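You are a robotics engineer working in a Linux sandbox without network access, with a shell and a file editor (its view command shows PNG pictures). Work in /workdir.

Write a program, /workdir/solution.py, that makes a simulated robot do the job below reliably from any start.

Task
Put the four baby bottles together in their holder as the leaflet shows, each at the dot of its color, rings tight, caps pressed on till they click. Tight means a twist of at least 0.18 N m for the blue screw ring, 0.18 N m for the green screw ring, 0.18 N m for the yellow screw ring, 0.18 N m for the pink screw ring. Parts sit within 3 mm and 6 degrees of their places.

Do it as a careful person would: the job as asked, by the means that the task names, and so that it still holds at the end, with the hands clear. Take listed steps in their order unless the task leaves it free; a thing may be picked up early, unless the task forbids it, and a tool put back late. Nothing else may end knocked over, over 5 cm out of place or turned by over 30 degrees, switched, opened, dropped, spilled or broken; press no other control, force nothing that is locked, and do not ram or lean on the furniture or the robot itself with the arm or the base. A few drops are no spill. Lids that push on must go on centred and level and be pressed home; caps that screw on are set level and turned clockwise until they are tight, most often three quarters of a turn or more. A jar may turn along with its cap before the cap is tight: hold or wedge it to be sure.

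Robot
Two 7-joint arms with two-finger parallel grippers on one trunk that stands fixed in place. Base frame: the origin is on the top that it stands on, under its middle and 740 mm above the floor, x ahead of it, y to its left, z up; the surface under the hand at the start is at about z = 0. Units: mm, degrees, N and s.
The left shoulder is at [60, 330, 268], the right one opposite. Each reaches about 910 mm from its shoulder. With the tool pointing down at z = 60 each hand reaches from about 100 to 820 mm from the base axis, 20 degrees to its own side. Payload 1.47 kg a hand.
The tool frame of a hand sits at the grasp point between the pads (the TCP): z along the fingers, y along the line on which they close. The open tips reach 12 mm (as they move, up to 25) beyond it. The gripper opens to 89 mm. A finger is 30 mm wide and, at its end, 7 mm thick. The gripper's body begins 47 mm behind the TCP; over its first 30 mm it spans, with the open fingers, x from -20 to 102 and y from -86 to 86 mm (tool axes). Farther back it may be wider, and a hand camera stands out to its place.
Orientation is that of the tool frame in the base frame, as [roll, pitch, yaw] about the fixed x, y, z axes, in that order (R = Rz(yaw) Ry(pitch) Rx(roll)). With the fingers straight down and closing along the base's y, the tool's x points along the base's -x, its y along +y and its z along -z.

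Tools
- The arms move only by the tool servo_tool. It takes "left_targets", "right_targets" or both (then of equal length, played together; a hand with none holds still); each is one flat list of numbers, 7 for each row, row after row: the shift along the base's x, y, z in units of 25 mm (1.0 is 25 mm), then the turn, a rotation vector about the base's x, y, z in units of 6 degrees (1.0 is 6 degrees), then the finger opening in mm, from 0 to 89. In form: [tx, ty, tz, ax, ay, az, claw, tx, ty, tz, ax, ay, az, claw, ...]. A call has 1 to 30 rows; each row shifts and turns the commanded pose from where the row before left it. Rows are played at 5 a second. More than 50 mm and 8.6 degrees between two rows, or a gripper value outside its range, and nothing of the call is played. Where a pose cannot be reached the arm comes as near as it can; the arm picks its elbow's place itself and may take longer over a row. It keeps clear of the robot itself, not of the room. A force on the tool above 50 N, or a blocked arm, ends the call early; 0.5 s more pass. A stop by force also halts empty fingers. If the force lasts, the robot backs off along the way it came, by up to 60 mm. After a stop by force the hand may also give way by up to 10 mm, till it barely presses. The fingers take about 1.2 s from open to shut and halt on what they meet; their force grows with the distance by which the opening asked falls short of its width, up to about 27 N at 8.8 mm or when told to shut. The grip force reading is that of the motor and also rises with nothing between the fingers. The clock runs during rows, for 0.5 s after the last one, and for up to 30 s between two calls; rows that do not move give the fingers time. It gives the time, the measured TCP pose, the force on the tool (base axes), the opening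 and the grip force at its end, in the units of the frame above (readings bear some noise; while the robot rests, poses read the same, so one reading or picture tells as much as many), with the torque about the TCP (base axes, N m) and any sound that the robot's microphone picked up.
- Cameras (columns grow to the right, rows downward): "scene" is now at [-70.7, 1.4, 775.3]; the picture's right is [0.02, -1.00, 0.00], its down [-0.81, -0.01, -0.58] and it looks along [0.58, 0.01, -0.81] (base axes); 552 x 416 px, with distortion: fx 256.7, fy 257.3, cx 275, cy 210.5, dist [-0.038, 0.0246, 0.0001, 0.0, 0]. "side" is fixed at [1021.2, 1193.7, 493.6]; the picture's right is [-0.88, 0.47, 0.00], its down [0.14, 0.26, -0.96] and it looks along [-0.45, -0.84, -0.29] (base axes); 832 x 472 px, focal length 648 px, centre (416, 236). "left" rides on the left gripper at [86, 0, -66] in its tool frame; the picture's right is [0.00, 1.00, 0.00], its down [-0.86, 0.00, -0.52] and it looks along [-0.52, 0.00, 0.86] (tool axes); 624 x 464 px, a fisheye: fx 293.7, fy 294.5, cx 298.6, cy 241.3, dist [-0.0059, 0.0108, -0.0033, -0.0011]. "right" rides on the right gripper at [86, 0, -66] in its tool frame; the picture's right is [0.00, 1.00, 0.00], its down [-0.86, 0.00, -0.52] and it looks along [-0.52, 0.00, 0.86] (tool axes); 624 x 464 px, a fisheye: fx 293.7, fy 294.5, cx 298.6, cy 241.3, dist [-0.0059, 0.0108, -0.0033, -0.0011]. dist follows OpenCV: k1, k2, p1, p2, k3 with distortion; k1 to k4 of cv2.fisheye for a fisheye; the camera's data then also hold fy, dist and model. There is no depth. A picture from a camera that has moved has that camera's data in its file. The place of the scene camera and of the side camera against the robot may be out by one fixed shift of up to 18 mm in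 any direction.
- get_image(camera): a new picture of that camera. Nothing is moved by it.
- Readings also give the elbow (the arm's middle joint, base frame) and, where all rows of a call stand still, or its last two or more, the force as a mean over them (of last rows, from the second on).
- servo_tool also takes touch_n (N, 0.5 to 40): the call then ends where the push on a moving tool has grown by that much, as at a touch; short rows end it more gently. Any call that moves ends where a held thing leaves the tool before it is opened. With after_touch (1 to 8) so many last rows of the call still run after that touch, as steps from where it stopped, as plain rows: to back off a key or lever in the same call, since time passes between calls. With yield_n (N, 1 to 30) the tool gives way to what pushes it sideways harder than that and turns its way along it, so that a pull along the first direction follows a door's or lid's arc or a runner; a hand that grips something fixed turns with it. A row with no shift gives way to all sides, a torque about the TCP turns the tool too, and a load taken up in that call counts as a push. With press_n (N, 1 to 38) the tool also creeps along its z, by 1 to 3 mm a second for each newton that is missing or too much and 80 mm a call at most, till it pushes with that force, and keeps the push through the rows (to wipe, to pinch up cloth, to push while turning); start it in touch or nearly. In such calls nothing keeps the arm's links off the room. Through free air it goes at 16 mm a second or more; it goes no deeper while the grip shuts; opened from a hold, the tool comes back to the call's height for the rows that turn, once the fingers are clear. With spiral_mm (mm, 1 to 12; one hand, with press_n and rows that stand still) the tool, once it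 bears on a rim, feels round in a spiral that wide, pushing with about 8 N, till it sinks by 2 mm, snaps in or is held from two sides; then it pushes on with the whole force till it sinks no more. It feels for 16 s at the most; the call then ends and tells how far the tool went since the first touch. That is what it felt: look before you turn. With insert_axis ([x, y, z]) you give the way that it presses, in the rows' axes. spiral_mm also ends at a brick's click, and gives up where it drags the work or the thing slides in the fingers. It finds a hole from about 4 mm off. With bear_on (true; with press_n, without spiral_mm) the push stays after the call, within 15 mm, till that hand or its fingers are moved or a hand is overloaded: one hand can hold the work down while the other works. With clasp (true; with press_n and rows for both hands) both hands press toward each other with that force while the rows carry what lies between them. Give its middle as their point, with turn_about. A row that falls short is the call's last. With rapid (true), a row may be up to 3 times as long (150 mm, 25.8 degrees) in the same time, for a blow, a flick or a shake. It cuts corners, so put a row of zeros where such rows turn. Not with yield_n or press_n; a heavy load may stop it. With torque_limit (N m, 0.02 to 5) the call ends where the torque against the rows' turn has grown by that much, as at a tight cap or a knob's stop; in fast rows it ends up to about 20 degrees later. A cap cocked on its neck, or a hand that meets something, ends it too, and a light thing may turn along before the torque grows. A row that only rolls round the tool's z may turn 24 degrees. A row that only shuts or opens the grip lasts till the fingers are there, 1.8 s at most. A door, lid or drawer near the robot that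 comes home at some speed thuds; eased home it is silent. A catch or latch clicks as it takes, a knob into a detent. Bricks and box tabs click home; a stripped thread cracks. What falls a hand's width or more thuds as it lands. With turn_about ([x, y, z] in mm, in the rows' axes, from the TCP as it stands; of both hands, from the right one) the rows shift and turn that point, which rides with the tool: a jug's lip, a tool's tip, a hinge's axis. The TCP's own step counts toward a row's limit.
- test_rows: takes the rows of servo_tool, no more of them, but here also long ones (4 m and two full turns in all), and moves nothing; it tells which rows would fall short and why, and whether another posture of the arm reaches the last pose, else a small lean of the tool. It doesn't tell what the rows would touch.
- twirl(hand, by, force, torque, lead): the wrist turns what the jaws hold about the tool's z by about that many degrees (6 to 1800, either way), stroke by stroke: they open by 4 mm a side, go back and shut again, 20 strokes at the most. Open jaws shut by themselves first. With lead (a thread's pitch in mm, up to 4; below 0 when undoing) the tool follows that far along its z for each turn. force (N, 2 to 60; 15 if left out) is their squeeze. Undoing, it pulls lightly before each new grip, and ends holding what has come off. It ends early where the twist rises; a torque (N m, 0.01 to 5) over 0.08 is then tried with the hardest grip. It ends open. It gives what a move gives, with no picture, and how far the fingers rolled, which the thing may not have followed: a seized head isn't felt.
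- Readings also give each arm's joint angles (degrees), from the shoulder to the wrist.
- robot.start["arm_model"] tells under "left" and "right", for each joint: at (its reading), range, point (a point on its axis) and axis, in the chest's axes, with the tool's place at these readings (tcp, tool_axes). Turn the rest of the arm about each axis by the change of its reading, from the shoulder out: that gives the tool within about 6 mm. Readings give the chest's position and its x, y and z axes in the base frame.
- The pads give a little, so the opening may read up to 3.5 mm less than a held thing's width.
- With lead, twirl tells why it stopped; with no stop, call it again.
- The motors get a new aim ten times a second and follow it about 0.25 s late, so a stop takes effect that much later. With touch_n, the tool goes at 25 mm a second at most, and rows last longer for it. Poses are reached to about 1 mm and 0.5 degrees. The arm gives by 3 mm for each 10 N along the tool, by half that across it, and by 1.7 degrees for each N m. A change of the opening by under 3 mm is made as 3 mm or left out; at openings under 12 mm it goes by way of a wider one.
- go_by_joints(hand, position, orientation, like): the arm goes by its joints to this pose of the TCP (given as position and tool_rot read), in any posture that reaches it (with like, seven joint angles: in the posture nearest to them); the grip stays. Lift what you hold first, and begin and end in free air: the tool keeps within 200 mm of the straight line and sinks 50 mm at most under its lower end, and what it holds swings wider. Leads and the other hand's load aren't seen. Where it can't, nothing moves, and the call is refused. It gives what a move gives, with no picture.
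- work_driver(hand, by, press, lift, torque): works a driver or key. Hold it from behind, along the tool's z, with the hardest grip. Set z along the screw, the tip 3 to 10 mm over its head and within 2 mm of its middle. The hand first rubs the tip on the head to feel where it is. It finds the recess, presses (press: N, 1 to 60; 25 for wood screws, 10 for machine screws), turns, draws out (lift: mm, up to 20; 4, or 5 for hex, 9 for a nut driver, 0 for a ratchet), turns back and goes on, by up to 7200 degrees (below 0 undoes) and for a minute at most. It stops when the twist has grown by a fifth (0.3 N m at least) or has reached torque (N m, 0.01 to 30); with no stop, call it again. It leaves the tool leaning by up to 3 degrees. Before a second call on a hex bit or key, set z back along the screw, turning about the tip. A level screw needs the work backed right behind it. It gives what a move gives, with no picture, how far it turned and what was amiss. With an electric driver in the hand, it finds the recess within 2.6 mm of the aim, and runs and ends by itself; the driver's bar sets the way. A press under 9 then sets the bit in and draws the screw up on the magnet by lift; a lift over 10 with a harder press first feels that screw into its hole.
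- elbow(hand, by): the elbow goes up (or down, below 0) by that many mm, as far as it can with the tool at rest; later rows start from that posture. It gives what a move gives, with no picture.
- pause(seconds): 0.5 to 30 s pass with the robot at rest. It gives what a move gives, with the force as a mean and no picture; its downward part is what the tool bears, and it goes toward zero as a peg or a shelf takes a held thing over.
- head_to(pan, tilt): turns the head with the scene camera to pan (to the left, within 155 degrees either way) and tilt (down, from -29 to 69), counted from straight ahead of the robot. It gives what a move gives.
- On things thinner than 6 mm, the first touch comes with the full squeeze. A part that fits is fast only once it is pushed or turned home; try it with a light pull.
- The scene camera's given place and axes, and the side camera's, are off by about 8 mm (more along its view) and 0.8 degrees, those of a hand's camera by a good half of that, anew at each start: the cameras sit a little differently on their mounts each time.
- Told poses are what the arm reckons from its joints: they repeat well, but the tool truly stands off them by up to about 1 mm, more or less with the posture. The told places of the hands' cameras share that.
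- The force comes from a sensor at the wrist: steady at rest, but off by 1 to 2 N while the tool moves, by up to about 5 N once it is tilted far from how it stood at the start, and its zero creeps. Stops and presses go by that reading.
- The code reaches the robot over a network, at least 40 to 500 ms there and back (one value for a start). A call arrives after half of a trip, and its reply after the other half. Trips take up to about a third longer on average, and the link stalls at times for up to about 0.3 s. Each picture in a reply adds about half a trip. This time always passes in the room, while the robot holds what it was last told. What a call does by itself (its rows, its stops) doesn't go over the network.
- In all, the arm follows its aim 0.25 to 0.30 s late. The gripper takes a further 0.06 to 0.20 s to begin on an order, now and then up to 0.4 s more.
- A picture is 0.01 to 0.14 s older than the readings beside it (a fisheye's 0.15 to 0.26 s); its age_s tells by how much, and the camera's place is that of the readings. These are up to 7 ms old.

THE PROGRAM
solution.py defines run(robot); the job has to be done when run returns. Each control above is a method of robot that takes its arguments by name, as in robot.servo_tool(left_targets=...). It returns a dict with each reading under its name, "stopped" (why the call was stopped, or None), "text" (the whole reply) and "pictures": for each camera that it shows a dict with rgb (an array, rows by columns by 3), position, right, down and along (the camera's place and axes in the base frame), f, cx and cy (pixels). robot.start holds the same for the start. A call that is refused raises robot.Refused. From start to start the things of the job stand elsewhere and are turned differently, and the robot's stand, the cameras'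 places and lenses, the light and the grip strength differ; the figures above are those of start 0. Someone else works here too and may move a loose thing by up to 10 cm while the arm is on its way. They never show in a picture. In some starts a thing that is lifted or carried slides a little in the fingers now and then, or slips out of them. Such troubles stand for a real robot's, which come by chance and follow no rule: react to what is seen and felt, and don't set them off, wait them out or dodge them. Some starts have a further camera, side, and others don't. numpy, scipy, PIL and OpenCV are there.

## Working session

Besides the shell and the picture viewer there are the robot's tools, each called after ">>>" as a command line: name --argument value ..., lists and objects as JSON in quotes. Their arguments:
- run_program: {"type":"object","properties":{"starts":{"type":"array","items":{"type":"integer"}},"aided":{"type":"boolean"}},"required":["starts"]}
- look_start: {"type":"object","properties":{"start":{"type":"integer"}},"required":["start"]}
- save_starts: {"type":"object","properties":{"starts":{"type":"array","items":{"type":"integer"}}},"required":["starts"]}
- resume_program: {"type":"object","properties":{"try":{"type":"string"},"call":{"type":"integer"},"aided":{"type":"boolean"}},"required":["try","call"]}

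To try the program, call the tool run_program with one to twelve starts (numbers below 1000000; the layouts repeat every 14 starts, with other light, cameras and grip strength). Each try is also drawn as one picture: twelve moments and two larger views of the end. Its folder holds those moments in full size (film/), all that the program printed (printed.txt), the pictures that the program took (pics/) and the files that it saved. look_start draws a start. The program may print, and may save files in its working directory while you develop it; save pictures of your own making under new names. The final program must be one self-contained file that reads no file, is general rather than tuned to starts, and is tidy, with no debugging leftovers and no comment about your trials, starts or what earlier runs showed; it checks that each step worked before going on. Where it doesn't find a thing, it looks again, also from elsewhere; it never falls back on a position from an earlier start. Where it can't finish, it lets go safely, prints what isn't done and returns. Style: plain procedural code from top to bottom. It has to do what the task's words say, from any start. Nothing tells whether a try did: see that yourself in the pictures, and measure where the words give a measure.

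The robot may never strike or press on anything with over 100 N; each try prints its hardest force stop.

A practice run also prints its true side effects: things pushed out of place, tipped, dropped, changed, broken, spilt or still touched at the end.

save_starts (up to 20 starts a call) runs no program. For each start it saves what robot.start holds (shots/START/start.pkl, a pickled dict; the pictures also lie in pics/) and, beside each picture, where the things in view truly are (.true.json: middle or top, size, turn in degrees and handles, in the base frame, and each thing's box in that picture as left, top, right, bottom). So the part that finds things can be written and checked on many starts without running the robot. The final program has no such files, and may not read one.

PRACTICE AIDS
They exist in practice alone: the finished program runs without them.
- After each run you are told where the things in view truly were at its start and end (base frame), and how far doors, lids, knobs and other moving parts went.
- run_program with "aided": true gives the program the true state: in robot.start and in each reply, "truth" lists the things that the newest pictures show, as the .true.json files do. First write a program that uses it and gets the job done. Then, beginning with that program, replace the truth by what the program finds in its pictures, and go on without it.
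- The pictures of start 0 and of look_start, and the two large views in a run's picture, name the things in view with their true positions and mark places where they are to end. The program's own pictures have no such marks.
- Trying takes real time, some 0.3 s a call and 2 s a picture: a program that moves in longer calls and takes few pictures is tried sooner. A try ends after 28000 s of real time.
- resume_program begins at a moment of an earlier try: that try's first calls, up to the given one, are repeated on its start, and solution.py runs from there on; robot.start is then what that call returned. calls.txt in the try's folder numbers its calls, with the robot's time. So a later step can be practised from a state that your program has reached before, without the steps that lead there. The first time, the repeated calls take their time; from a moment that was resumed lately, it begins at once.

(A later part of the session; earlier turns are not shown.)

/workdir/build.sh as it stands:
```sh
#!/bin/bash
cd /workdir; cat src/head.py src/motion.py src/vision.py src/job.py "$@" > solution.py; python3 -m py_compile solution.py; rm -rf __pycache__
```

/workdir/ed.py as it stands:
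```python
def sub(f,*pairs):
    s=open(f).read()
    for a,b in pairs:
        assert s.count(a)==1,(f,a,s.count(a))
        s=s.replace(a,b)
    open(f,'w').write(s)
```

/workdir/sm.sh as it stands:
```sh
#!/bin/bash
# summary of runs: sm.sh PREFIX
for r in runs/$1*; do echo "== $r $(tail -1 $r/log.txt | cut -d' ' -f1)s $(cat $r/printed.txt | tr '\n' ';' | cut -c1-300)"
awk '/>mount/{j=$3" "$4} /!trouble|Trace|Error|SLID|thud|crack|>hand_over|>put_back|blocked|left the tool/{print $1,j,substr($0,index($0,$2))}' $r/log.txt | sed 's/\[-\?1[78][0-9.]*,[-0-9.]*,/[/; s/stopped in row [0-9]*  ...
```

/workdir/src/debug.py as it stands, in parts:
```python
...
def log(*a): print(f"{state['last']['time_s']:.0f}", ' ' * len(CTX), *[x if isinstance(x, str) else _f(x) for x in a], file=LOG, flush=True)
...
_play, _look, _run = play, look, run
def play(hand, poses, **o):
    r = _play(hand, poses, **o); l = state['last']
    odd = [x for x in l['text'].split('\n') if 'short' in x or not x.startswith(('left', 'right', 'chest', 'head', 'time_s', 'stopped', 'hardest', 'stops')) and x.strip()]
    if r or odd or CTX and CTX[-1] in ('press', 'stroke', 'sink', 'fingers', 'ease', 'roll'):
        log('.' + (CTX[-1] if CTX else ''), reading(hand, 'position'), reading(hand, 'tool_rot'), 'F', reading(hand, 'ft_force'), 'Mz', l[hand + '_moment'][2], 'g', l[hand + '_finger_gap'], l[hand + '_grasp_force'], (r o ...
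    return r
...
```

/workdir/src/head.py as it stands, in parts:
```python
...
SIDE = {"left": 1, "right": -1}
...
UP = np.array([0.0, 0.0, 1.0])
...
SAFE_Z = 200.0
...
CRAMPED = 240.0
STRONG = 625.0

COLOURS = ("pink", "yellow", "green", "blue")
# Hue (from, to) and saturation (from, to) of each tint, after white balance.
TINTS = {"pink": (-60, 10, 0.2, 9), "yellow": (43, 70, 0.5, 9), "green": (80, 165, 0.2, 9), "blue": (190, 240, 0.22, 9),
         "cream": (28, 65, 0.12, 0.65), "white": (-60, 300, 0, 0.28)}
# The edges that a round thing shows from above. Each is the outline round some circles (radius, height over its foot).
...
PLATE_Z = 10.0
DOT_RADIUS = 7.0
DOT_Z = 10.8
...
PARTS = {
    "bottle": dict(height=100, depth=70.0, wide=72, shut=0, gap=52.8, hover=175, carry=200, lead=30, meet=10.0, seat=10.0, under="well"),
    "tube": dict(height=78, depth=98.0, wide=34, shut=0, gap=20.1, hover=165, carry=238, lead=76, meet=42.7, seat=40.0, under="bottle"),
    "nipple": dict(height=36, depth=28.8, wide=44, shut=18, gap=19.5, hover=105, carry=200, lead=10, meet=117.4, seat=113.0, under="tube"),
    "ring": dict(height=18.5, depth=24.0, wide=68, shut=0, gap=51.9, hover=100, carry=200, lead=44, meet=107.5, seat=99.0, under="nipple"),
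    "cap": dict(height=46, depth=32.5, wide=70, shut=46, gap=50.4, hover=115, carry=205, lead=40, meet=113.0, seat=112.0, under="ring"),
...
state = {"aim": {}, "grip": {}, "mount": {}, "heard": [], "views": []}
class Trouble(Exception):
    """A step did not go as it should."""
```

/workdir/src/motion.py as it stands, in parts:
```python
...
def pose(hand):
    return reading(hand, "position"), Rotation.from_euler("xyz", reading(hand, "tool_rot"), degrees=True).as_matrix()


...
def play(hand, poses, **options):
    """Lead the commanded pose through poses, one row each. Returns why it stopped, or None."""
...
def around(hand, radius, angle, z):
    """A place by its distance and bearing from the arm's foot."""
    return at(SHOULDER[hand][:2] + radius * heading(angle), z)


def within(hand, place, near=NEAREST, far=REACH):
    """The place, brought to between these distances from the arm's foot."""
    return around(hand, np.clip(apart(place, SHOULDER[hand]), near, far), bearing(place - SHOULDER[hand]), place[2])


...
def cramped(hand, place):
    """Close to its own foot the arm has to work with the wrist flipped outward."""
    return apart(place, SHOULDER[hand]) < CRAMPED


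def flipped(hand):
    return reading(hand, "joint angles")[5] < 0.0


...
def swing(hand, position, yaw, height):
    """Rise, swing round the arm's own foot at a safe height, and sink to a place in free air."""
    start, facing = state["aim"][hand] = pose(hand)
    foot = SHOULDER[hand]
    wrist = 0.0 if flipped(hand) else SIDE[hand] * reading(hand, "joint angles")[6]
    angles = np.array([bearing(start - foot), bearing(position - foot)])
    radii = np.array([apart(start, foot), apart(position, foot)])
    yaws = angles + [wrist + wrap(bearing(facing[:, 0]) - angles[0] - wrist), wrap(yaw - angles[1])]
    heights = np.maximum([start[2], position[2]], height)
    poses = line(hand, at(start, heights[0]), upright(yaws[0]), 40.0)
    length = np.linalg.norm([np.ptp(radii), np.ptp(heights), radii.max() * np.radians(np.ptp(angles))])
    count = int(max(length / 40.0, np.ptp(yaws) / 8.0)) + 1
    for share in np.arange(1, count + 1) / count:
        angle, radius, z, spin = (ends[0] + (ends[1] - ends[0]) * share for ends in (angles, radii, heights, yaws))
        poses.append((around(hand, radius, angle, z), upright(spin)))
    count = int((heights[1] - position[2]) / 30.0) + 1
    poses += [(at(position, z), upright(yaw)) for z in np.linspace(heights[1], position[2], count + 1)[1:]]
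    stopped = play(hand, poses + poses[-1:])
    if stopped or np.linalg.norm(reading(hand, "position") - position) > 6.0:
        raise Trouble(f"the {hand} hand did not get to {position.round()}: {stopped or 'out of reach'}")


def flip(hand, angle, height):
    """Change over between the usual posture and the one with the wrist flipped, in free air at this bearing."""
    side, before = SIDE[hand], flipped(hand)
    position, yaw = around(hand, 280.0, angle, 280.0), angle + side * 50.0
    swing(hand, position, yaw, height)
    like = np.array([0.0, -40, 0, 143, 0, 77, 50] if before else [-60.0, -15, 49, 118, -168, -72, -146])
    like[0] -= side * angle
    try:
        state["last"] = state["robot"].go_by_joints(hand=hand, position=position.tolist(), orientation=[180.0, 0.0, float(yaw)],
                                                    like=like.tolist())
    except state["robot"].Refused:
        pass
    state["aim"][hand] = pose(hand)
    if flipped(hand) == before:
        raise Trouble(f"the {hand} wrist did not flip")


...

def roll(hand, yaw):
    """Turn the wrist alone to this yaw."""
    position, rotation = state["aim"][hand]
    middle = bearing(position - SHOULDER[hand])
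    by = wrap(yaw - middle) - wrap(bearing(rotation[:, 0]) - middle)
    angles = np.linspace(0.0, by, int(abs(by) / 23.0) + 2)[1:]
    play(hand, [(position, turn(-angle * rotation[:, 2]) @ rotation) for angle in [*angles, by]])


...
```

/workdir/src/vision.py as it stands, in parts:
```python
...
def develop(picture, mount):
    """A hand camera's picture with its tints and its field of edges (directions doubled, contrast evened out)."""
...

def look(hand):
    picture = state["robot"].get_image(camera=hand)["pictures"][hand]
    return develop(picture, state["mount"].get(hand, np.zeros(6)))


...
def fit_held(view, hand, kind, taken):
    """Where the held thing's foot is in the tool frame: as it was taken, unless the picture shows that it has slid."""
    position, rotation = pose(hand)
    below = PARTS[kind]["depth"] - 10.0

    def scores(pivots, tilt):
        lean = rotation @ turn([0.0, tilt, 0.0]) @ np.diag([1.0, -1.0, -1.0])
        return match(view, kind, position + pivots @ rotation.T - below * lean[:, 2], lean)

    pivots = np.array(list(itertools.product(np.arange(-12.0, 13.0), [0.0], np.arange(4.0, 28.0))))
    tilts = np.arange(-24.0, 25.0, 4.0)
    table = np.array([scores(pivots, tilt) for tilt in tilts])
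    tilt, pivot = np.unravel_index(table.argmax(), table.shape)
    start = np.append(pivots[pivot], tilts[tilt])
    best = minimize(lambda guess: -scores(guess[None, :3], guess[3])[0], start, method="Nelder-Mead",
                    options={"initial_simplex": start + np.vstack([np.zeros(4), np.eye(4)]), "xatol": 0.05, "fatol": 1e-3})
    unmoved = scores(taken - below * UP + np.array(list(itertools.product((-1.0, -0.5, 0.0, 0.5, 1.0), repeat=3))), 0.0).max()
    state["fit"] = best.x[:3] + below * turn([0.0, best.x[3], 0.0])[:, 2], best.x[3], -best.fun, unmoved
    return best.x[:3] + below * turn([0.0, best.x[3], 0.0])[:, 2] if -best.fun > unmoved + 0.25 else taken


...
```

```bash
cd /workdir && cat > /tmp/e.py <<'E'
from ed import sub
sub('src/head.py',('DOT_RADIUS = 7.0','DOT_RADIUS = 6.0'),
('STRONG = 625.0\n','''STRONG = 625.0
# Joint angles in the usual posture, halfway to the flipped one, and in that.
USUAL = [0.0, -40.0, 0.0, 143.0, 0.0, 77.0, 50.0]
HALFWAY = [-20.0, -35.0, 20.0, 140.0, -84.0, 0.0, -48.0]
FLIPPED = [-60.0, -15.0, 49.0, 118.0, -168.0, -72.0, -146.0]
'''))
s=open('src/motion.py').read()
a=s.index('def flip(hand'); b=s.index('def roll(')
s=s[:a]+'''def flip(hand, height):
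    """Change over between the usual posture and the one with the wrist flipped, in free air ahead of the arm."""
    side, before = SIDE[hand], flipped(hand)
    position = around(hand, 280.0, 0.0, 280.0)
    swing(hand, position, side * 50.0, height)
    for place, angles, like in (([538.0, side * 247.0, 436.0], [side * -116.0, 51.0, side * -104.0], HALFWAY),
                                (position.tolist(), [180.0, 0.0, side * 50.0], USUAL if before else FLIPPED)):
        state["last"] = state["robot"].go_by_joints(hand=hand, position=place, orientation=angles, like=like)
    state["aim"][hand] = pose(hand)
    if flipped(hand) == before:
        raise Trouble(f"the {hand} wrist did not flip")


def travel(hand, position, yaw, height=SAFE_Z, work=None):
    """Bring the hand to a position, in the posture for the place where it is to work."""
    if flipped(hand) != cramped(hand, position if work is None else work):
        flip(hand, height)
    swing(hand, within(hand, position), yaw, height)


'''+s[b:]
open('src/motion.py','w').write(s)
sub('src/motion.py',('''    """The place, brought to between these distances from the arm's foot."""
''','''    """The place, brought to between these distances from the arm's foot, and into reach at its height."""
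    far = min(far, 74.0 + np.sqrt(645.0 ** 2 - (place[2] - 21.0) ** 2))
'''),
('''    stopped = play(hand, poses + poses[-1:])
''','''    stopped = play(hand, [(within(hand, place, 0.0), rotation) for place, rotation in poses + poses[-1:]])
'''))
sub('src/vision.py',('if -best.fun > unmoved + 0.25 else taken','if -best.fun > unmoved + 9.25 else taken'))
sub('src/debug.py',('''def look(hand):
    v = _look(hand); REC.append((list(CTX), state.get('job'), hand, v['told'], pose(hand), state['mount'].get(hand), state.get('wells'), state.get('facing'), (state['held'] or {}).get('foot'))); log('look', len(REC) - 1, hand, pose(hand)[0])
''','''def _truth(reply):
    if not state['held'] or 'truth' not in reply: return
    p, r = pose(state['held']['hand']); kind = state['held']['kind']
    near = [(np.linalg.norm(np.array(t['middle']) - p), i) for i, t in enumerate(reply['truth']) if 'middle' in t]
    if not near: return
    t = reply['truth'][min(near)[1]]
    if min(near)[0] < 90: log('TRUE', CTX[-1] if CTX else '', t['name'], (np.array(t['middle']) - p) @ r, np.array(t['size'], float), 'exp', state['held']['foot'] - PARTS[kind]['height'] / 2 * UP)
def look(hand):
    reply = state['robot'].get_image(camera=hand); _truth(reply)
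    v = develop(reply['pictures'][hand], state['mount'].get(hand, np.zeros(6))); REC.append((list(CTX), state.get('job'), hand, v['told'], pose(hand), state['mount'].get(hand), state.get('wells'), state.get('facing'), (state['held'] or {}).get('foot'), reply.get('truth'))); log('look', len(REC) - 1, hand, pose(hand)[0])
'''),("    r = _play(hand, poses, **o); l = state['last']\n","    r = _play(hand, poses, **o); l = state['last']; _truth(l)\n"))
E
PYTHONPATH=. python3 /tmp/e.py && ./build.sh src/debug.py && python3 -c "
import json;d=json.load(open('shots/5/pics/000_right.true.json'));print(str(d)[:1500])"; cat data.py
```

```text
{'time_s': 0.0, 'things': [{'name': 'bottle holder', 'centre': [198.0, -252.0, 16.0], 'size': [344.0, 90.0, 32.0], 'yaw': 90.0, 'tilt': 0, 'foot_top_z': [0.0, 32.0], 'box': [479, 215, 601, 264]}, {'name': 'blue baby bottle', 'centre': [223.0, -549.0, 60.0], 'size': [54.0, 54.0, 100.0], 'yaw': 86.0, 'tilt': 0, 'foot_top_z': [10.0, 110.0], 'box': [400, 250, 458, 315]}, {'name': 'vent tube', 'centre': [307.0, -663.0, 52.0], 'size': [40.0, 39.0, 78.0], 'yaw': 86.0, 'tilt': 0, 'foot_top_z': [13.0, 91.0], 'box': [331, 327, 360, 348]}, {'name': 'rubber nipple', 'centre': [296.0, -24.0, 28.0], 'size': [39.0, 39.0, 36.0], 'yaw': 90.0, 'tilt': 0, 'foot_top_z': [10.0, 46.0], 'box': [584, 269, 601, 289]}, {'name': 'green baby bottle', 'centre': [136.0, -591.0, 60.0], 'size': [54.0, 54.0, 100.0], 'yaw': 86.0, 'tilt': 0, 'foot_top_z': [10.0, 110.0], 'box': [382, 184, 447, 260]}, {'name': 'vent tube', 'centre': [311.0, -607.0, 52.0], 'size': [40.0, 39.0, 78.0], 'yaw': 86.0, 'tilt': 0, 'foot_top_z': [13.0, 91.0], 'box': [369, 326, 397, 347]}, {'name': 'rubber nipple', 'centre': [296.0, 60.0, 28.0], 'size': [39.0, 39.0, 36.0], 'yaw': 90.0, 'tilt': 0, 'foot_top_z':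 [10.0, 46.0], 'box': [600, 266, 615, 286]}, {'name': 'yellow baby bottle', 'centre': [142.0, -499.0, 60.0], 'size': [54.0, 54.0, 100.0], 'yaw': 86.0, 'tilt': 0, 'foot_top_z': [10.0, 110.0], 'box': [443, 192, 508, 263]}, {'name': 'vent tube', 'centre': [315.0, -551.0, 52.0], 'size': [40.0, 39.0, 78.0], 'yaw': 86.0, 'tilt': 0, 'foot_t
import pickle, json, glob, os, numpy as np, cv2
COL=('pink','yellow','green','blue')
def things(T):
    """name -> list of foot positions, with the unlisted rings and caps filled in from the grid"""
    out={}
    for n,ts in T.items():
        for t in ts:
            c=np.array([*t['centre'][:2],t['foot_top_z'][0]])
            if 'baby bottle' in n: out['bottle',n.split()[0]]=[c]
            elif 'tube' in n: out.setdefault(('tube',None),[]).append(c)
            elif 'nipple' in n: out.setdefault(('nipple',None),[]).append(c)
            elif 'holder' in n: out['holder']=(c,t['yaw'])
            elif n=='blue screw ring':
                for k,dy in zip(('green','pink','blue','yellow'),(-168,-84,0,84)): out['ring',k]=[c+[0,dy,0]]
                for k,dy in zip(('yellow','blue','pink','green'),(-168,-84,0,84)): out['cap',k]=[c+[-86,dy,0]]
    return out
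def merge(lists):
    T={}
    for l in lists:
        for t in l:
            if all(np.linalg.norm(np.subtract(t['centre'],o['centre']))>20 for o in T.get(t['name'],[])): T.setdefault(t['name'],[]).append(t)
    return T
def shot(s):
    st=pickle.load(open(f'shots/{s}/start.pkl','rb'))
    T=merge([json.load(open(f))['things'] for f in glob.glob(f'shots/{s}/pics/*.true.json')])
    return things(T),st
SHOTS=sorted(int(x) for x in os.listdir('shots'))
```

```bash
cd /workdir && cat > /tmp/e.py <<'E'
from ed import sub
sub('src/debug.py',("np.array(t['middle']) - p), i) for i, t in enumerate(reply['truth']) if 'middle' in t]","np.array(t['centre']) - p), i) for i, t in enumerate(reply['truth']) if 'centre' in t and kind in t['name']]"),
("(np.array(t['middle']) - p) @ r, np.array(t['size'], float), 'exp'","(np.array(t['centre']) - p) @ r, 'tilt', t.get('tilt'), 'exp'"))
E
PYTHONPATH=. python3 /tmp/e.py && ./build.sh src/debug.py; grep -rn "truth" /tmp/*.py src/*.py | grep -v debug.py | head -5
```

```text
src/collect.py:10:    for t in robot.start['truth']: T.setdefault(t['name'],[]).append(t)
src/collect.py:16:    for t in state["last"]['truth']+robot.start['truth']:
```

>>> run_program --starts '[145,102,142,147,150,151,152,153,158,160]' --aided true

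```text
start 145: the program ran to its end; ended at 81 s after 35 calls; force stops 0; side effects: baby bottle blue is still touched; picture: runs/030_start145/film.png
truly, at the start (base frame, mm): bottle holder middle [198.0, -252.0, 16.0], turned 90.0 degrees; blue baby bottle middle [223.0, -549.0, 60.0], turned 86.0 degrees; vent tube middle [307.0, -663.0, 52.0], turned 86.0 degrees; rubber nipple middle [296.0, -24.0, 28.0], turned 90.0 degrees; green baby bottle middle [136.0, -591.0, 60.0], turned 86.0 degrees; vent tube middle [311.0, -607.0, 52.0], turned 86.0 degrees; rubber nipple middle [296.0, 60.0, 28.0], turned 90.0 degrees; yellow baby bottle middle [142.0, -499.0, 60.0], turned 86.0 degrees; vent tube middle [315.0, -551.0, 52.0], turned 86.0 degrees; rubber nipple middle [296.0, 144.0, 28.0], turned 90.0 degrees; pink baby bottle middle [217.0, -640.0, 60.0], turned 86.0 degrees; vent tube middle [319.0, -495.0, 52.0], turned 86.0 degrees; rubber nipple middle [296.0, 228.0, 28.0], turned 90.0 degrees; blue screw ring middle [212.0, 144.0, 19.0], turned 90.0 degrees; blue bottle cap middle [126.0, 60.0, 33.0], turned 90.0 degrees; green screw ring middle [212.0, -24.0, 19.0], turned 90.0 degrees
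truly, at the end (base frame, mm): bottle holder middle [198.0, -252.0, 16.0], turned 90.0 degrees; blue baby bottle middle [340.0, -332.0, 259.0], turned 36.0 degrees; vent tube middle [307.0, -663.0, 52.0], turned 86.0 degrees; rubber nipple middle [296.0, -24.0, 28.0], turned 90.0 degrees; green baby bottle middle [136.0, -591.0, 60.0], turned 86.0 degrees; vent tube middle [311.0, -607.0, 52.0], turned 86.0 degrees; rubber nipple middle [296.0, 60.0, 28.0], turned 90.0 degrees; yellow baby bottle middle [142.0, -499.0, 60.0], turned 86.0 degrees; vent tube middle [315.0, -551.0, 52.0], turned 86.0 degrees; rubber nipple middle [296.0, 144.0, 28.0], turned 90.0 degrees; pink baby bottle middle [217.0, -640.0, 60.0], turned 86.0 degrees; vent tube middle [319.0, -495.0, 52.0], turned 86.0 degrees; rubber nipple middle [296.0, 228.0, 28.0], turned 90.0 degrees; blue screw ring middle [212.0, 144.0, 19.0], turned 90.0 degrees; blue bottle cap middle [126.0, 60.0, 33.0], turned 90.0 degrees; green screw ring middle [212.0, -24.0, 19.0], turned 90.0 degrees
stopped: it found no way there; nothing moved
not done: the pink bottle, from its bottle on
not done: the yellow bottle, from its bottle on
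not done: the green bottle, from its bottle on
not done: the blue bottle, from its bottle on

start 102: the program ran to its end; ended at 1135 s after 621 calls; force stops 0; side effects: none; picture: runs/030_start102/film.png
truly, at the start (base frame, mm): bottle holder middle [434.0, -130.0, 16.0], turned 89.0 degrees; blue baby bottle middle [460.0, -400.0, 60.0], turned 91.0 degrees; vent tube middle [553.0, -507.0, 52.0], turned 91.0 degrees; rubber nipple middle [546.0, 126.0, 28.0], turned 90.0 degrees; green baby bottle middle [377.0, -449.0, 60.0], turned 91.0 degrees; vent tube middle [553.0, -451.0, 52.0], turned 91.0 degrees; rubber nipple middle [546.0, 210.0, 28.0], turned 90.0 degrees; yellow baby bottle middle [376.0, -357.0, 60.0], turned 91.0 degrees; vent tube middle [552.0, -395.0, 52.0], turned 91.0 degrees; rubber nipple middle [546.0, 294.0, 28.0], turned 90.0 degrees; pink baby bottle middle [461.0, -492.0, 60.0], turned 91.0 degrees; vent tube middle [551.0, -339.0, 52.0], turned 91.0 degrees; rubber nipple middle [546.0, 378.0, 28.0], turned 90.0 degrees; blue screw ring middle [462.0, 294.0, 19.0], turned 90.0 degrees; blue bottle cap middle [376.0, 210.0, 33.0], turned 90.0 degrees; green screw ring middle [462.0, 126.0, 19.0], turned 90.0 degrees
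truly, at the end (base frame, mm): bottle holder middle [435.0, -130.0, 16.0], turned 89.0 degrees; blue baby bottle middle [427.0, -257.0, 60.0], turned 85.0 degrees; vent tube middle [429.0, -87.0, 79.0], turned 87.0 degrees; rubber nipple middle [429.0, -3.0, 131.0], turned 87.0 degrees; green baby bottle middle [428.0, -173.0, 60.0], turned 88.0 degrees; vent tube middle [428.0, -173.0, 79.0], turned 87.0 degrees; rubber nipple middle [428.0, -87.0, 131.0], turned 90.0 degrees; yellow baby bottle middle [429.0, -87.0, 60.0], turned 88.0 degrees; vent tube middle [430.0, -3.0, 79.0], turned 86.0 degrees; rubber nipple middle [427.0, -257.0, 131.0], turned 82.0 degrees; pink baby bottle middle [429.0, -3.0, 60.0], turned 86.0 degrees; vent tube middle [427.0, -257.0, 79.0], turned 85.0 degrees; rubber nipple middle [428.0, -173.0, 131.0], turned 86.0 degrees; blue screw ring middle [427.0, -257.0, 109.0], turned 79.0 degrees; blue bottle cap middle [427.0, -257.0, 135.0], turned 90.0 degrees; green screw ring middle [428.0, -173.0, 109.0], turned 73.0 degrees

start 142: the program ran to its end; ended at 1552 s after 631 calls; force stops 5, the hardest at 58 N; side effects: baby nipple blue on the floor; picture: runs/030_start142/film.png
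truly, at the start (base frame, mm): bottle holder middle [404.0, -15.0, 16.0], turned 83.0 degrees; blue baby bottle middle [457.0, -307.0, 60.0], turned 91.0 degrees; vent tube middle [551.0, -413.0, 52.0], turned 91.0 degrees; rubber nipple middle [546.0, 226.0, 28.0], turned 90.0 degrees; green baby bottle middle [374.0, -357.0, 60.0], turned 91.0 degrees; vent tube middle [550.0, -357.0, 52.0], turned 91.0 degrees; rubber nipple middle [546.0, 310.0, 28.0], turned 90.0 degrees; yellow baby bottle middle [372.0, -265.0, 60.0], turned 91.0 degrees; vent tube middle [549.0, -301.0, 52.0], turned 91.0 degrees; rubber nipple middle [546.0, 394.0, 28.0], turned 90.0 degrees; pink baby bottle middle [459.0, -399.0, 60.0], turned 91.0 degrees; vent tube middle [547.0, -246.0, 52.0], turned 91.0 degrees; rubber nipple middle [546.0, 478.0, 28.0], turned 90.0 degrees; blue screw ring middle [462.0, 394.0, 19.0], turned 90.0 degrees; blue bottle cap middle [376.0, 310.0, 33.0], turned 90.0 degrees; green screw ring middle [462.0, 226.0, 19.0], turned 90.0 degrees
truly, at the end (base frame, mm): bottle holder middle [404.0, -14.0, 16.0], turned 83.0 degrees; blue baby bottle middle [383.0, -140.0, 60.0], turned 85.0 degrees; vent tube middle [550.0, -413.0, 52.0], turned 91.0 degrees; rubber nipple middle [1389.0, 496.0, -722.0], turned 49.0 degrees; green baby bottle middle [574.0, -120.0, 27.0], turned 63.0 degrees; vent tube middle [402.0, 29.0, 79.0], turned 76.0 degrees; rubber nipple middle [402.0, 29.0, 131.0], turned 85.0 degrees; yellow baby bottle middle [402.0, 29.0, 60.0], turned 77.0 degrees; vent tube middle [412.0, 114.0, 79.0], turned 79.0 degrees; rubber nipple middle [413.0, 114.0, 131.0], turned 77.0 degrees; pink baby bottle middle [412.0, 114.0, 60.0],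 turned 78.0 degrees; vent tube middle [382.0, -140.0, 79.0], turned 85.0 degrees; rubber nipple middle [546.0, 478.0, 28.0], turned 90.0 degrees; blue screw ring middle [462.0, 394.0, 19.0], turned 90.0 degrees; blue bottle cap middle [376.0, 310.0, 33.0], turned 90.0 degrees; green screw ring middle [462.0, 226.0, 19.0], turned 90.0 degrees
green bottle: the bottle was not found
blue bottle: the left hand did not get to [ 354. -134.  200.]: out of reach
not done: the green bottle, from its bottle on
not done: the blue bottle, from its nipple on

start 147: the program ran to its end; ended at 1235 s after 620 calls; force stops 0; side effects: none; picture: runs/030_start147/film.png
truly, at the start (base frame, mm): bottle holder middle [411.0, -1.0, 16.0], turned 96.0 degrees; blue baby bottle middle [456.0, -306.0, 60.0], turned 90.0 degrees; vent tube middle [549.0, -413.0, 52.0], turned 90.0 degrees; rubber nipple middle [546.0, 226.0, 28.0], turned 90.0 degrees; green baby bottle middle [373.0, -355.0, 60.0], turned 90.0 degrees; vent tube middle [549.0, -357.0, 52.0], turned 90.0 degrees; rubber nipple middle [546.0, 310.0, 28.0], turned 90.0 degrees; yellow baby bottle middle [372.0, -263.0, 60.0], turned 90.0 degrees; vent tube middle [548.0, -301.0, 52.0], turned 90.0 degrees; rubber nipple middle [546.0, 394.0, 28.0], turned 90.0 degrees; pink baby bottle middle [457.0, -398.0, 60.0], turned 90.0 degrees; vent tube middle [548.0, -245.0, 52.0], turned 90.0 degrees; rubber nipple middle [546.0, 478.0, 28.0], turned 90.0 degrees; blue screw ring middle [462.0, 394.0, 19.0], turned 90.0 degrees; blue bottle cap middle [376.0, 310.0, 33.0], turned 90.0 degrees; green screw ring middle [462.0, 226.0, 19.0], turned 90.0 degrees
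truly, at the end (base frame, mm): bottle holder middle [412.0, -2.0, 16.0], turned 96.0 degrees; blue baby bottle middle [418.0, -130.0, 60.0], turned 89.0 degrees; vent tube middle [402.0, 40.0, 79.0], turned 92.0 degrees; rubber nipple middle [418.0, -130.0, 131.0], turned 89.0 degrees; green baby bottle middle [410.0, -44.0, 60.0], turned 90.0 degrees; vent tube middle [410.0, -44.0, 79.0], turned 88.0 degrees; rubber nipple middle [394.0, 124.0, 131.0], turned 93.0 degrees; yellow baby bottle middle [402.0, 40.0, 60.0], turned 90.0 degrees; vent tube middle [418.0, -130.0, 79.0], turned 89.0 degrees; rubber nipple middle [411.0, -44.0, 131.0], turned 89.0 degrees; pink baby bottle middle [394.0, 125.0, 60.0], turned 91.0 degrees; vent tube middle [394.0, 125.0, 79.0], turned 91.0 degrees; rubber nipple middle [402.0, 40.0, 131.0], turned 85.0 degrees; blue screw ring middle [418.0, -130.0, 109.0], turned 84.0 degrees; blue bottle cap middle [418.0, -130.0, 135.0], turned 95.0 degrees; green screw ring middle [410.0, -44.0, 109.0], turned 83.0 degrees

start 150: the program ran to its end; ended at 1250 s after 679 calls; force stops 0; side effects: none; picture: runs/030_start150/film.png
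truly, at the start (base frame, mm): bottle holder middle [430.0, -5.0, 16.0], turned 90.0 degrees; blue baby bottle middle [452.0, -305.0, 60.0], turned 89.0 degrees; vent tube middle [543.0, -414.0, 52.0], turned 89.0 degrees; rubber nipple middle [546.0, 226.0, 28.0], turned 90.0 degrees; green baby bottle middle [368.0, -353.0, 60.0], turned 89.0 degrees; vent tube middle [544.0, -358.0, 52.0], turned 89.0 degrees; rubber nipple middle [546.0, 310.0, 28.0], turned 90.0 degrees; yellow baby bottle middle [368.0, -261.0, 60.0], turned 89.0 degrees; vent tube middle [544.0, -302.0, 52.0], turned 89.0 degrees; rubber nipple middle [546.0, 394.0, 28.0], turned 90.0 degrees; pink baby bottle middle [451.0, -397.0, 60.0], turned 89.0 degrees; vent tube middle [545.0, -246.0, 52.0], turned 89.0 degrees; rubber nipple middle [546.0, 478.0, 28.0], turned 90.0 degrees; blue screw ring middle [462.0, 394.0, 19.0], turned 90.0 degrees; blue bottle cap middle [376.0, 310.0, 33.0], turned 90.0 degrees; green screw ring middle [462.0, 226.0, 19.0], turned 90.0 degrees
truly, at the end (base frame, mm): bottle holder middle [432.0, -4.0, 16.0], turned 90.0 degrees; blue baby bottle middle [426.0, -131.0, 60.0], turned 83.0 degrees; vent tube middle [425.0, 39.0, 79.0], turned 84.0 degrees; rubber nipple middle [425.0, -131.0, 131.0], turned 81.0 degrees; green baby bottle middle [425.0, -46.0, 60.0], turned 46.0 degrees; vent tube middle [424.0, 124.0, 79.0], turned 86.0 degrees; rubber nipple middle [424.0, 124.0, 131.0], turned 90.0 degrees; yellow baby bottle middle [425.0, 39.0, 60.0], turned 44.0 degrees; vent tube middle [425.0, -131.0, 79.0], turned 83.0 degrees; rubber nipple middle [424.0, -46.0, 131.0], turned 96.0 degrees; pink baby bottle middle [424.0, 124.0, 60.0], turned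 88.0 degrees; vent tube middle [425.0, -46.0, 79.0], turned 86.0 degrees; rubber nipple middle [425.0, 38.0, 131.0], turned 89.0 degrees; blue screw ring middle [426.0, -131.0, 109.0], turned 77.0 degrees; blue bottle cap middle [426.0, -131.0, 135.0], turned 90.0 degrees; green screw ring middle [425.0, -46.0, 109.0], turned 57.0 degrees

start 151: the program ran to its end; ended at 1212 s after 616 calls; force stops 0; side effects: none; picture: runs/030_start151/film.png
truly, at the start (base frame, mm): bottle holder middle [395.0, -101.0, 16.0], turned 85.0 degrees; blue baby bottle middle [457.0, -396.0, 60.0], turned 95.0 degrees; vent tube middle [558.0, -496.0, 52.0], turned 95.0 degrees; rubber nipple middle [546.0, 126.0, 28.0], turned 90.0 degrees; green baby bottle middle [377.0, -451.0, 60.0], turned 95.0 degrees; vent tube middle [553.0, -440.0, 52.0], turned 95.0 degrees; rubber nipple middle [546.0, 210.0, 28.0], turned 90.0 degrees; yellow baby bottle middle [369.0, -360.0, 60.0], turned 95.0 degrees; vent tube middle [548.0, -384.0, 52.0], turned 95.0 degrees; rubber nipple middle [546.0, 294.0, 28.0], turned 90.0 degrees; pink baby bottle middle [465.0, -488.0, 60.0], turned 95.0 degrees; vent tube middle [543.0, -329.0, 52.0], turned 95.0 degrees; rubber nipple middle [546.0, 378.0, 28.0], turned 90.0 degrees; blue screw ring middle [462.0, 294.0, 19.0], turned 90.0 degrees; blue bottle cap middle [376.0, 210.0, 33.0], turned 90.0 degrees; green screw ring middle [462.0, 126.0, 19.0], turned 90.0 degrees
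truly, at the end (base frame, mm): bottle holder middle [396.0, -102.0, 16.0], turned 85.0 degrees; blue baby bottle middle [379.0, -229.0, 60.0], turned 81.0 degrees; vent tube middle [393.0, -59.0, 79.0], turned 86.0 degrees; rubber nipple middle [379.0, -229.0, 131.0], turned 77.0 degrees; green baby bottle middle [386.0, -144.0, 60.0], turned 85.0 degrees; vent tube middle [386.0, -144.0, 79.0], turned 88.0 degrees; rubber nipple middle [399.0, 26.0, 131.0], turned 86.0 degrees; yellow baby bottle middle [393.0, -60.0, 60.0], turned 85.0 degrees; vent tube middle [379.0, -229.0, 79.0], turned 83.0 degrees; rubber nipple middle [386.0, -144.0, 131.0], turned 82.0 degrees; pink baby bottle middle [400.0, 25.0, 60.0], turned 84.0 degrees; vent tube middle [400.0, 25.0, 79.0], turned 85.0 degrees; rubber nipple middle [393.0, -60.0, 131.0], turned 79.0 degrees; blue screw ring middle [379.0, -229.0, 109.0], turned 72.0 degrees; blue bottle cap middle [379.0, -229.0, 135.0], turned 85.0 degrees; green screw ring middle [386.0, -144.0, 109.0], turned 72.0 degrees

start 152: the program ran to its end; ended at 1875 s after 792 calls; force stops 9, the hardest at 55 N; side effects: none; picture: runs/030_start152/film.png
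truly, at the start (base frame, mm): bottle holder middle [367.0, -18.0, 16.0], turned 98.0 degrees; blue baby bottle middle [447.0, -297.0, 60.0], turned 92.0 degrees; vent tube middle [543.0, -401.0, 52.0], turned 92.0 degrees; rubber nipple middle [546.0, 226.0, 28.0], turned 90.0 degrees; green baby bottle middle [365.0, -348.0, 60.0], turned 92.0 degrees; vent tube middle [541.0, -345.0, 52.0], turned 92.0 degrees; rubber nipple middle [546.0, 310.0, 28.0], turned 90.0 degrees; yellow baby bottle middle [361.0, -256.0, 60.0], turned 92.0 degrees; vent tube middle [539.0, -289.0, 52.0], turned 92.0 degrees; rubber nipple middle [546.0, 394.0, 28.0], turned 90.0 degrees; pink baby bottle middle [451.0, -389.0, 60.0], turned 92.0 degrees; vent tube middle [536.0, -233.0, 52.0], turned 92.0 degrees; rubber nipple middle [546.0, 478.0, 28.0], turned 90.0 degrees; blue screw ring middle [462.0, 394.0, 19.0], turned 90.0 degrees; blue bottle cap middle [376.0, 310.0, 33.0], turned 90.0 degrees; green screw ring middle [462.0, 226.0, 19.0], turned 90.0 degrees
truly, at the end (base frame, mm): bottle holder middle [368.0, -19.0, 16.0], turned 98.0 degrees; blue baby bottle middle [380.0, -146.0, 60.0], turned 90.0 degrees; vent tube middle [368.0, -62.0, 79.0], turned 97.0 degrees; rubber nipple middle [380.0, -147.0, 131.0], turned 80.0 degrees; green baby bottle middle [368.0, -62.0, 60.0], turned 95.0 degrees; vent tube middle [343.0, 106.0, 79.0], turned 99.0 degrees; rubber nipple middle [342.0, 106.0, 131.0], turned 95.0 degrees; yellow baby bottle middle [355.0, 22.0, 60.0], turned 105.0 degrees; vent tube middle [380.0, -146.0, 79.0], turned 89.0 degrees; rubber nipple middle [368.0, -62.0, 131.0], turned 92.0 degrees; pink baby bottle middle [343.0, 106.0, 60.0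], turned 99.0 degrees; vent tube middle [355.0, 22.0, 79.0], turned 107.0 degrees; rubber nipple middle [356.0, 22.0, 131.0], turned 98.0 degrees; blue screw ring middle [380.0, -146.0, 109.0], turned 85.0 degrees; blue bottle cap middle [380.0, -146.0, 135.0], turned 97.0 degrees; green screw ring middle [368.0, -62.0, 109.0], turned 87.0 degrees
yellow bottle: the cap was not found
not done: the yellow bottle, from its cap on

start 153: the program ran to its end; ended at 1360 s after 614 calls; force stops 0; side effects: none; picture: runs/030_start153/film.png
truly, at the start (base frame, mm): bottle holder middle [403.0, -16.0, 16.0], turned 78.0 degrees; blue baby bottle middle [450.0, -308.0, 60.0], turned 92.0 degrees; vent tube middle [546.0, -413.0, 52.0], turned 92.0 degrees; rubber nipple middle [546.0, 226.0, 28.0], turned 90.0 degrees; green baby bottle middle [368.0, -359.0, 60.0], turned 92.0 degrees; vent tube middle [544.0, -357.0, 52.0], turned 92.0 degrees; rubber nipple middle [546.0, 310.0, 28.0], turned 90.0 degrees; yellow baby bottle middle [365.0, -267.0, 60.0], turned 92.0 degrees; vent tube middle [542.0, -301.0, 52.0], turned 92.0 degrees; rubber nipple middle [546.0, 394.0, 28.0], turned 90.0 degrees; pink baby bottle middle [453.0, -400.0, 60.0], turned 92.0 degrees; vent tube middle [540.0, -245.0, 52.0], turned 92.0 degrees; rubber nipple middle [546.0, 478.0, 28.0], turned 90.0 degrees; blue screw ring middle [462.0, 394.0, 19.0], turned 90.0 degrees; blue bottle cap middle [376.0, 310.0, 33.0], turned 90.0 degrees; green screw ring middle [462.0, 226.0, 19.0], turned 90.0 degrees
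truly, at the end (base frame, mm): bottle holder middle [405.0, -17.0, 16.0], turned 78.0 degrees; blue baby bottle middle [372.0, -141.0, 60.0], turned 75.0 degrees; vent tube middle [407.0, 25.0, 79.0], turned 74.0 degrees; rubber nipple middle [372.0, -142.0, 131.0], turned 71.0 degrees; green baby bottle middle [389.0, -58.0, 60.0], turned 73.0 degrees; vent tube middle [389.0, -58.0, 79.0], turned 67.0 degrees; rubber nipple middle [426.0, 109.0, 131.0], turned 75.0 degrees; yellow baby bottle middle [407.0, 25.0, 60.0], turned 74.0 degrees; vent tube middle [425.0, 109.0, 79.0], turned 78.0 degrees; rubber nipple middle [390.0, -58.0, 131.0], turned 72.0 degrees; pink baby bottle middle [425.0, 109.0, 60.0], turned 76.0 degrees; vent tube middle [372.0, -141.0, 79.0], turned 74.0 degrees; rubber nipple middle [408.0, 25.0, 131.0], turned 72.0 degrees; blue screw ring middle [372.0, -141.0, 109.0], turned 67.0 degrees; blue bottle cap middle [372.0, -141.0, 135.0], turned 78.0 degrees; green screw ring middle [389.0, -58.0, 109.0], turned 48.0 degrees

start 158: the program ran to its end; ended at 1222 s after 624 calls; force stops 1, the hardest at 50 N; side effects: none; picture: runs/030_start158/film.png
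truly, at the start (base frame, mm): bottle holder middle [434.0, -130.0, 16.0], turned 89.0 degrees; blue baby bottle middle [460.0, -400.0, 60.0], turned 91.0 degrees; vent tube middle [553.0, -507.0, 52.0], turned 91.0 degrees; rubber nipple middle [546.0, 126.0, 28.0], turned 90.0 degrees; green baby bottle middle [377.0, -449.0, 60.0], turned 91.0 degrees; vent tube middle [553.0, -451.0, 52.0], turned 91.0 degrees; rubber nipple middle [546.0, 210.0, 28.0], turned 90.0 degrees; yellow baby bottle middle [376.0, -357.0, 60.0], turned 91.0 degrees; vent tube middle [552.0, -395.0, 52.0], turned 91.0 degrees; rubber nipple middle [546.0, 294.0, 28.0], turned 90.0 degrees; pink baby bottle middle [461.0, -492.0, 60.0], turned 91.0 degrees; vent tube middle [551.0, -339.0, 52.0], turned 91.0 degrees; rubber nipple middle [546.0, 378.0, 28.0], turned 90.0 degrees; blue screw ring middle [462.0, 294.0, 19.0], turned 90.0 degrees; blue bottle cap middle [376.0, 210.0, 33.0], turned 90.0 degrees; green screw ring middle [462.0, 126.0, 19.0], turned 90.0 degrees
truly, at the end (base frame, mm): bottle holder middle [435.0, -130.0, 16.0], turned 89.0 degrees; blue baby bottle middle [427.0, -257.0, 60.0], turned 82.0 degrees; vent tube middle [428.0, -87.0, 79.0], turned 94.0 degrees; rubber nipple middle [428.0, -87.0, 131.0], turned 84.0 degrees; green baby bottle middle [428.0, -172.0, 60.0], turned 83.0 degrees; vent tube middle [428.0, -172.0, 79.0], turned 82.0 degrees; rubber nipple middle [427.0, -256.0, 131.0], turned 80.0 degrees; yellow baby bottle middle [428.0, -87.0, 60.0], turned 88.0 degrees; vent tube middle [430.0, -3.0, 79.0], turned 74.0 degrees; rubber nipple middle [430.0, -4.0, 131.0], turned 86.0 degrees; pink baby bottle middle [430.0, -3.0, 60.0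], turned 85.0 degrees; vent tube middle [427.0, -257.0, 79.0], turned 89.0 degrees; rubber nipple middle [428.0, -172.0, 131.0], turned 82.0 degrees; blue screw ring middle [427.0, -257.0, 109.0], turned 77.0 degrees; blue bottle cap middle [427.0, -257.0, 135.0], turned 89.0 degrees; green screw ring middle [428.0, -172.0, 109.0], turned 65.0 degrees

start 160: the program ran to its end; ended at 1126 s after 622 calls; force stops 1, the hardest at 56 N; side effects: none; picture: runs/030_start160/film.png
truly, at the start (base frame, mm): bottle holder middle [381.0, -104.0, 16.0], turned 96.0 degrees; blue baby bottle middle [458.0, -418.0, 60.0], turned 99.0 degrees; vent tube middle [566.0, -509.0, 52.0], turned 99.0 degrees; rubber nipple middle [546.0, 126.0, 28.0], turned 90.0 degrees; green baby bottle middle [383.0, -479.0, 60.0], turned 99.0 degrees; vent tube middle [557.0, -454.0, 52.0], turned 99.0 degrees; rubber nipple middle [546.0, 210.0, 28.0], turned 90.0 degrees; yellow baby bottle middle [368.0, -388.0, 60.0], turned 99.0 degrees; vent tube middle [548.0, -399.0, 52.0], turned 99.0 degrees; rubber nipple middle [546.0, 294.0, 28.0], turned 90.0 degrees; pink baby bottle middle [473.0, -509.0, 60.0], turned 99.0 degrees; vent tube middle [539.0, -344.0, 52.0], turned 99.0 degrees; rubber nipple middle [546.0, 378.0, 28.0], turned 90.0 degrees; blue screw ring middle [462.0, 294.0, 19.0], turned 90.0 degrees; blue bottle cap middle [376.0, 210.0, 33.0], turned 90.0 degrees; green screw ring middle [462.0, 126.0, 19.0], turned 90.0 degrees
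truly, at the end (base frame, mm): bottle holder middle [381.0, -105.0, 16.0], turned 96.0 degrees; blue baby bottle middle [388.0, -233.0, 60.0], turned 102.0 degrees; vent tube middle [370.0, -64.0, 79.0], turned 106.0 degrees; rubber nipple middle [371.0, -65.0, 131.0], turned 97.0 degrees; green baby bottle middle [378.0, -149.0, 60.0], turned 102.0 degrees; vent tube middle [379.0, -148.0, 79.0], turned 101.0 degrees; rubber nipple middle [362.0, 21.0, 131.0], turned 90.0 degrees; yellow baby bottle middle [370.0, -64.0, 60.0], turned 108.0 degrees; vent tube middle [362.0, 21.0, 79.0], turned 102.0 degrees; rubber nipple middle [387.0, -233.0, 131.0], turned 92.0 degrees; pink baby bottle middle [362.0, 21.0, 60.0], turned 102.0 degrees; vent tube middle [388.0, -233.0, 79.0], turned 102.0 degrees; rubber nipple middle [378.0, -148.0, 131.0], turned 92.0 degrees; blue screw ring middle [388.0, -233.0, 109.0], turned 85.0 degrees; blue bottle cap middle [388.0, -233.0, 135.0], turned 97.0 degrees; green screw ring middle [378.0, -149.0, 109.0], turned 82.0 degrees
```

```bash
cd /workdir; ./sm.sh 030 170 24; grep -c TRUE runs/030*/log.txt
```

```text
== runs/030_start102 1134s 
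1058 (cap green) !trouble the cap met something 4 mm over its place
== runs/030_start142 1552s green bottle: the bottle was not found;blue bottle: the left hand did not get to [ 354. -134.  200.]: out of reach;not done: the green bottle, from its bottle on;not done: the blue bottle, from its nipple on;
145 (bottle green) .pick [373.7,-356.1,165.2] [-0.8] F [-0.3,0.0,0.0] Mz 0.01 g 0.00 1.70 the held thing left the tool 
145 (bottle green) !trouble the bottle slipped out
165 (bottle green) .set_on [393.6,-56.9,200.9] [-6.5] F [0.0,0.1,-0.3] Mz 0.01 g 0.00 13.90 the held thing left the tool heard: thud
222 (bottle green) !trouble the bottle was not found
294 (bottle green) !trouble the right hand did not get to [ 417. -460.  320.]: the force on the tool passed its limit at 58 N (the readings are from after the stop); the 
383 (bottle green) !trouble the bottle was not found
480 (bottle green) !trouble the bottle was not found
587 (bottle green) !trouble the bottle was not found
706 (bottle green) !trouble the bottle was not found
1008 (nipple blue) !trouble the left hand did not get to [ 354. -134.  200.]: out of reach
1010 (nipple blue) !trouble the left hand did not get to [ 354. -134.  200.]: out of reach
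1013 (nipple blue) !trouble the left hand did not get to [ 354. -134.  200.]: out of reach
1014 (nipple blue) >put_back ()
1061 (nipple blue) !trouble the left hand did not get to [ 354. -134.  200.]: out of reach
1063 (nipple blue) !trouble the left hand did not get to [ 354. -134.  200.]: out of reach
1065 (nipple blue) !trouble the left hand did not get to [ 354. -134.  200.]: out of reach
1066 (nipple blue) >put_back ()
1069 (nipple blue) .swing [538.6,184.3,201.7] [35.3] F [-0.1,-0.5,-0.4] Mz 0.03 g 17.60 0.00 the held thing left the tool heard: thud, thud, thud
1069 (nipple blue) !put_back the left hand did not get to [544. 228. 200.]: the held thing left the tool; the commanded pose is now the measured one
1069 (nipple blue) !trouble the left hand did not get to [544. 228. 200.]: the held thing left the tool; the commanded pose is now the measured one
1084 (nipple blue) .swing [540.6,292.1,104.6] [79.9] F [0.1,-0.5,-0.5] Mz 0.02 g 43.60 0.10  heard: thud, thud, thud
1098 (nipple blue) !trouble the left hand did not get to [ 354. -134.  200.]: out of reach
1099 (nipple blue) >put_back ()
== runs/030_start145 81s stopped: it found no way there; nothing moved;not done: the pink bottle, from its bottle on;not done: the yellow bottle, from its bottle on;not done: the green bottle, from its bottle on;not done: the blue bottle, from its bottle on;
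== runs/030_start147 1235s 
484 (nipple green) !trouble the fingers did not close on the nipple
529 (nipple yellow) .fingers [544.5,479.4,39.0] [-0.9] F [0.0,0.3,0.0] Mz 0.00 g 20.00 4.70 the held thing left the tool 
== runs/030_start150 1250s 
145 (bottle green) !trouble the bottle met something 4 mm over its place
156 (bottle green) !trouble the bottle met something 4 mm over its place
166 (bottle green) !trouble the bottle met something 4 mm over its place
168 (bottle green) >put_back ()
234 (bottle yellow) !trouble the bottle met something 7 mm over its place
244 (bottle yellow) !trouble the bottle met something 7 mm over its place
255 (bottle yellow) !trouble the bottle met something 7 mm over its place
257 (bottle yellow) >put_back ()
263 (bottle yellow) .sink [367.9,-259.8,130.0] [1.1] F [0.2,0.0,0.0] Mz 0.01 g 40.00 6.30 the held thing left the tool 
== runs/030_start151 1212s 
== runs/030_start152 1874s yellow bottle: the cap was not found;not done: the yellow bottle, from its cap on;
1346 (cap yellow) !trouble the cap was not found
1426 (cap yellow) !trouble the cap was not found
1503 (cap yellow) !trouble the cap was not found
1592 (cap yellow) !trouble the cap was not found
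1675 (cap yellow) !trouble the cap was not found
1769 (cap yellow) !trouble the cap was not found
1867 (cap yellow) !trouble the cap was not found
== runs/030_start153 1360s 
== runs/030_start158 1222s 
== runs/030_start160 1126s 
402 (nipple pink) .fingers [545.5,207.9,38.9] [0.1] F [0.0,0.2,0.2] Mz -0.01 g 19.50 2.20 the held thing left the tool 
runs/030_start102/log.txt:128
runs/030_start142/log.txt:95
runs/030_start145/log.txt:2
runs/030_start147/log.txt:126
runs/030_start150/log.txt:177
runs/030_start151/log.txt:126
runs/030_start152/log.txt:126
runs/030_start153/log.txt:126
runs/030_start158/log.txt:126
runs/030_start160/log.txt:126
```

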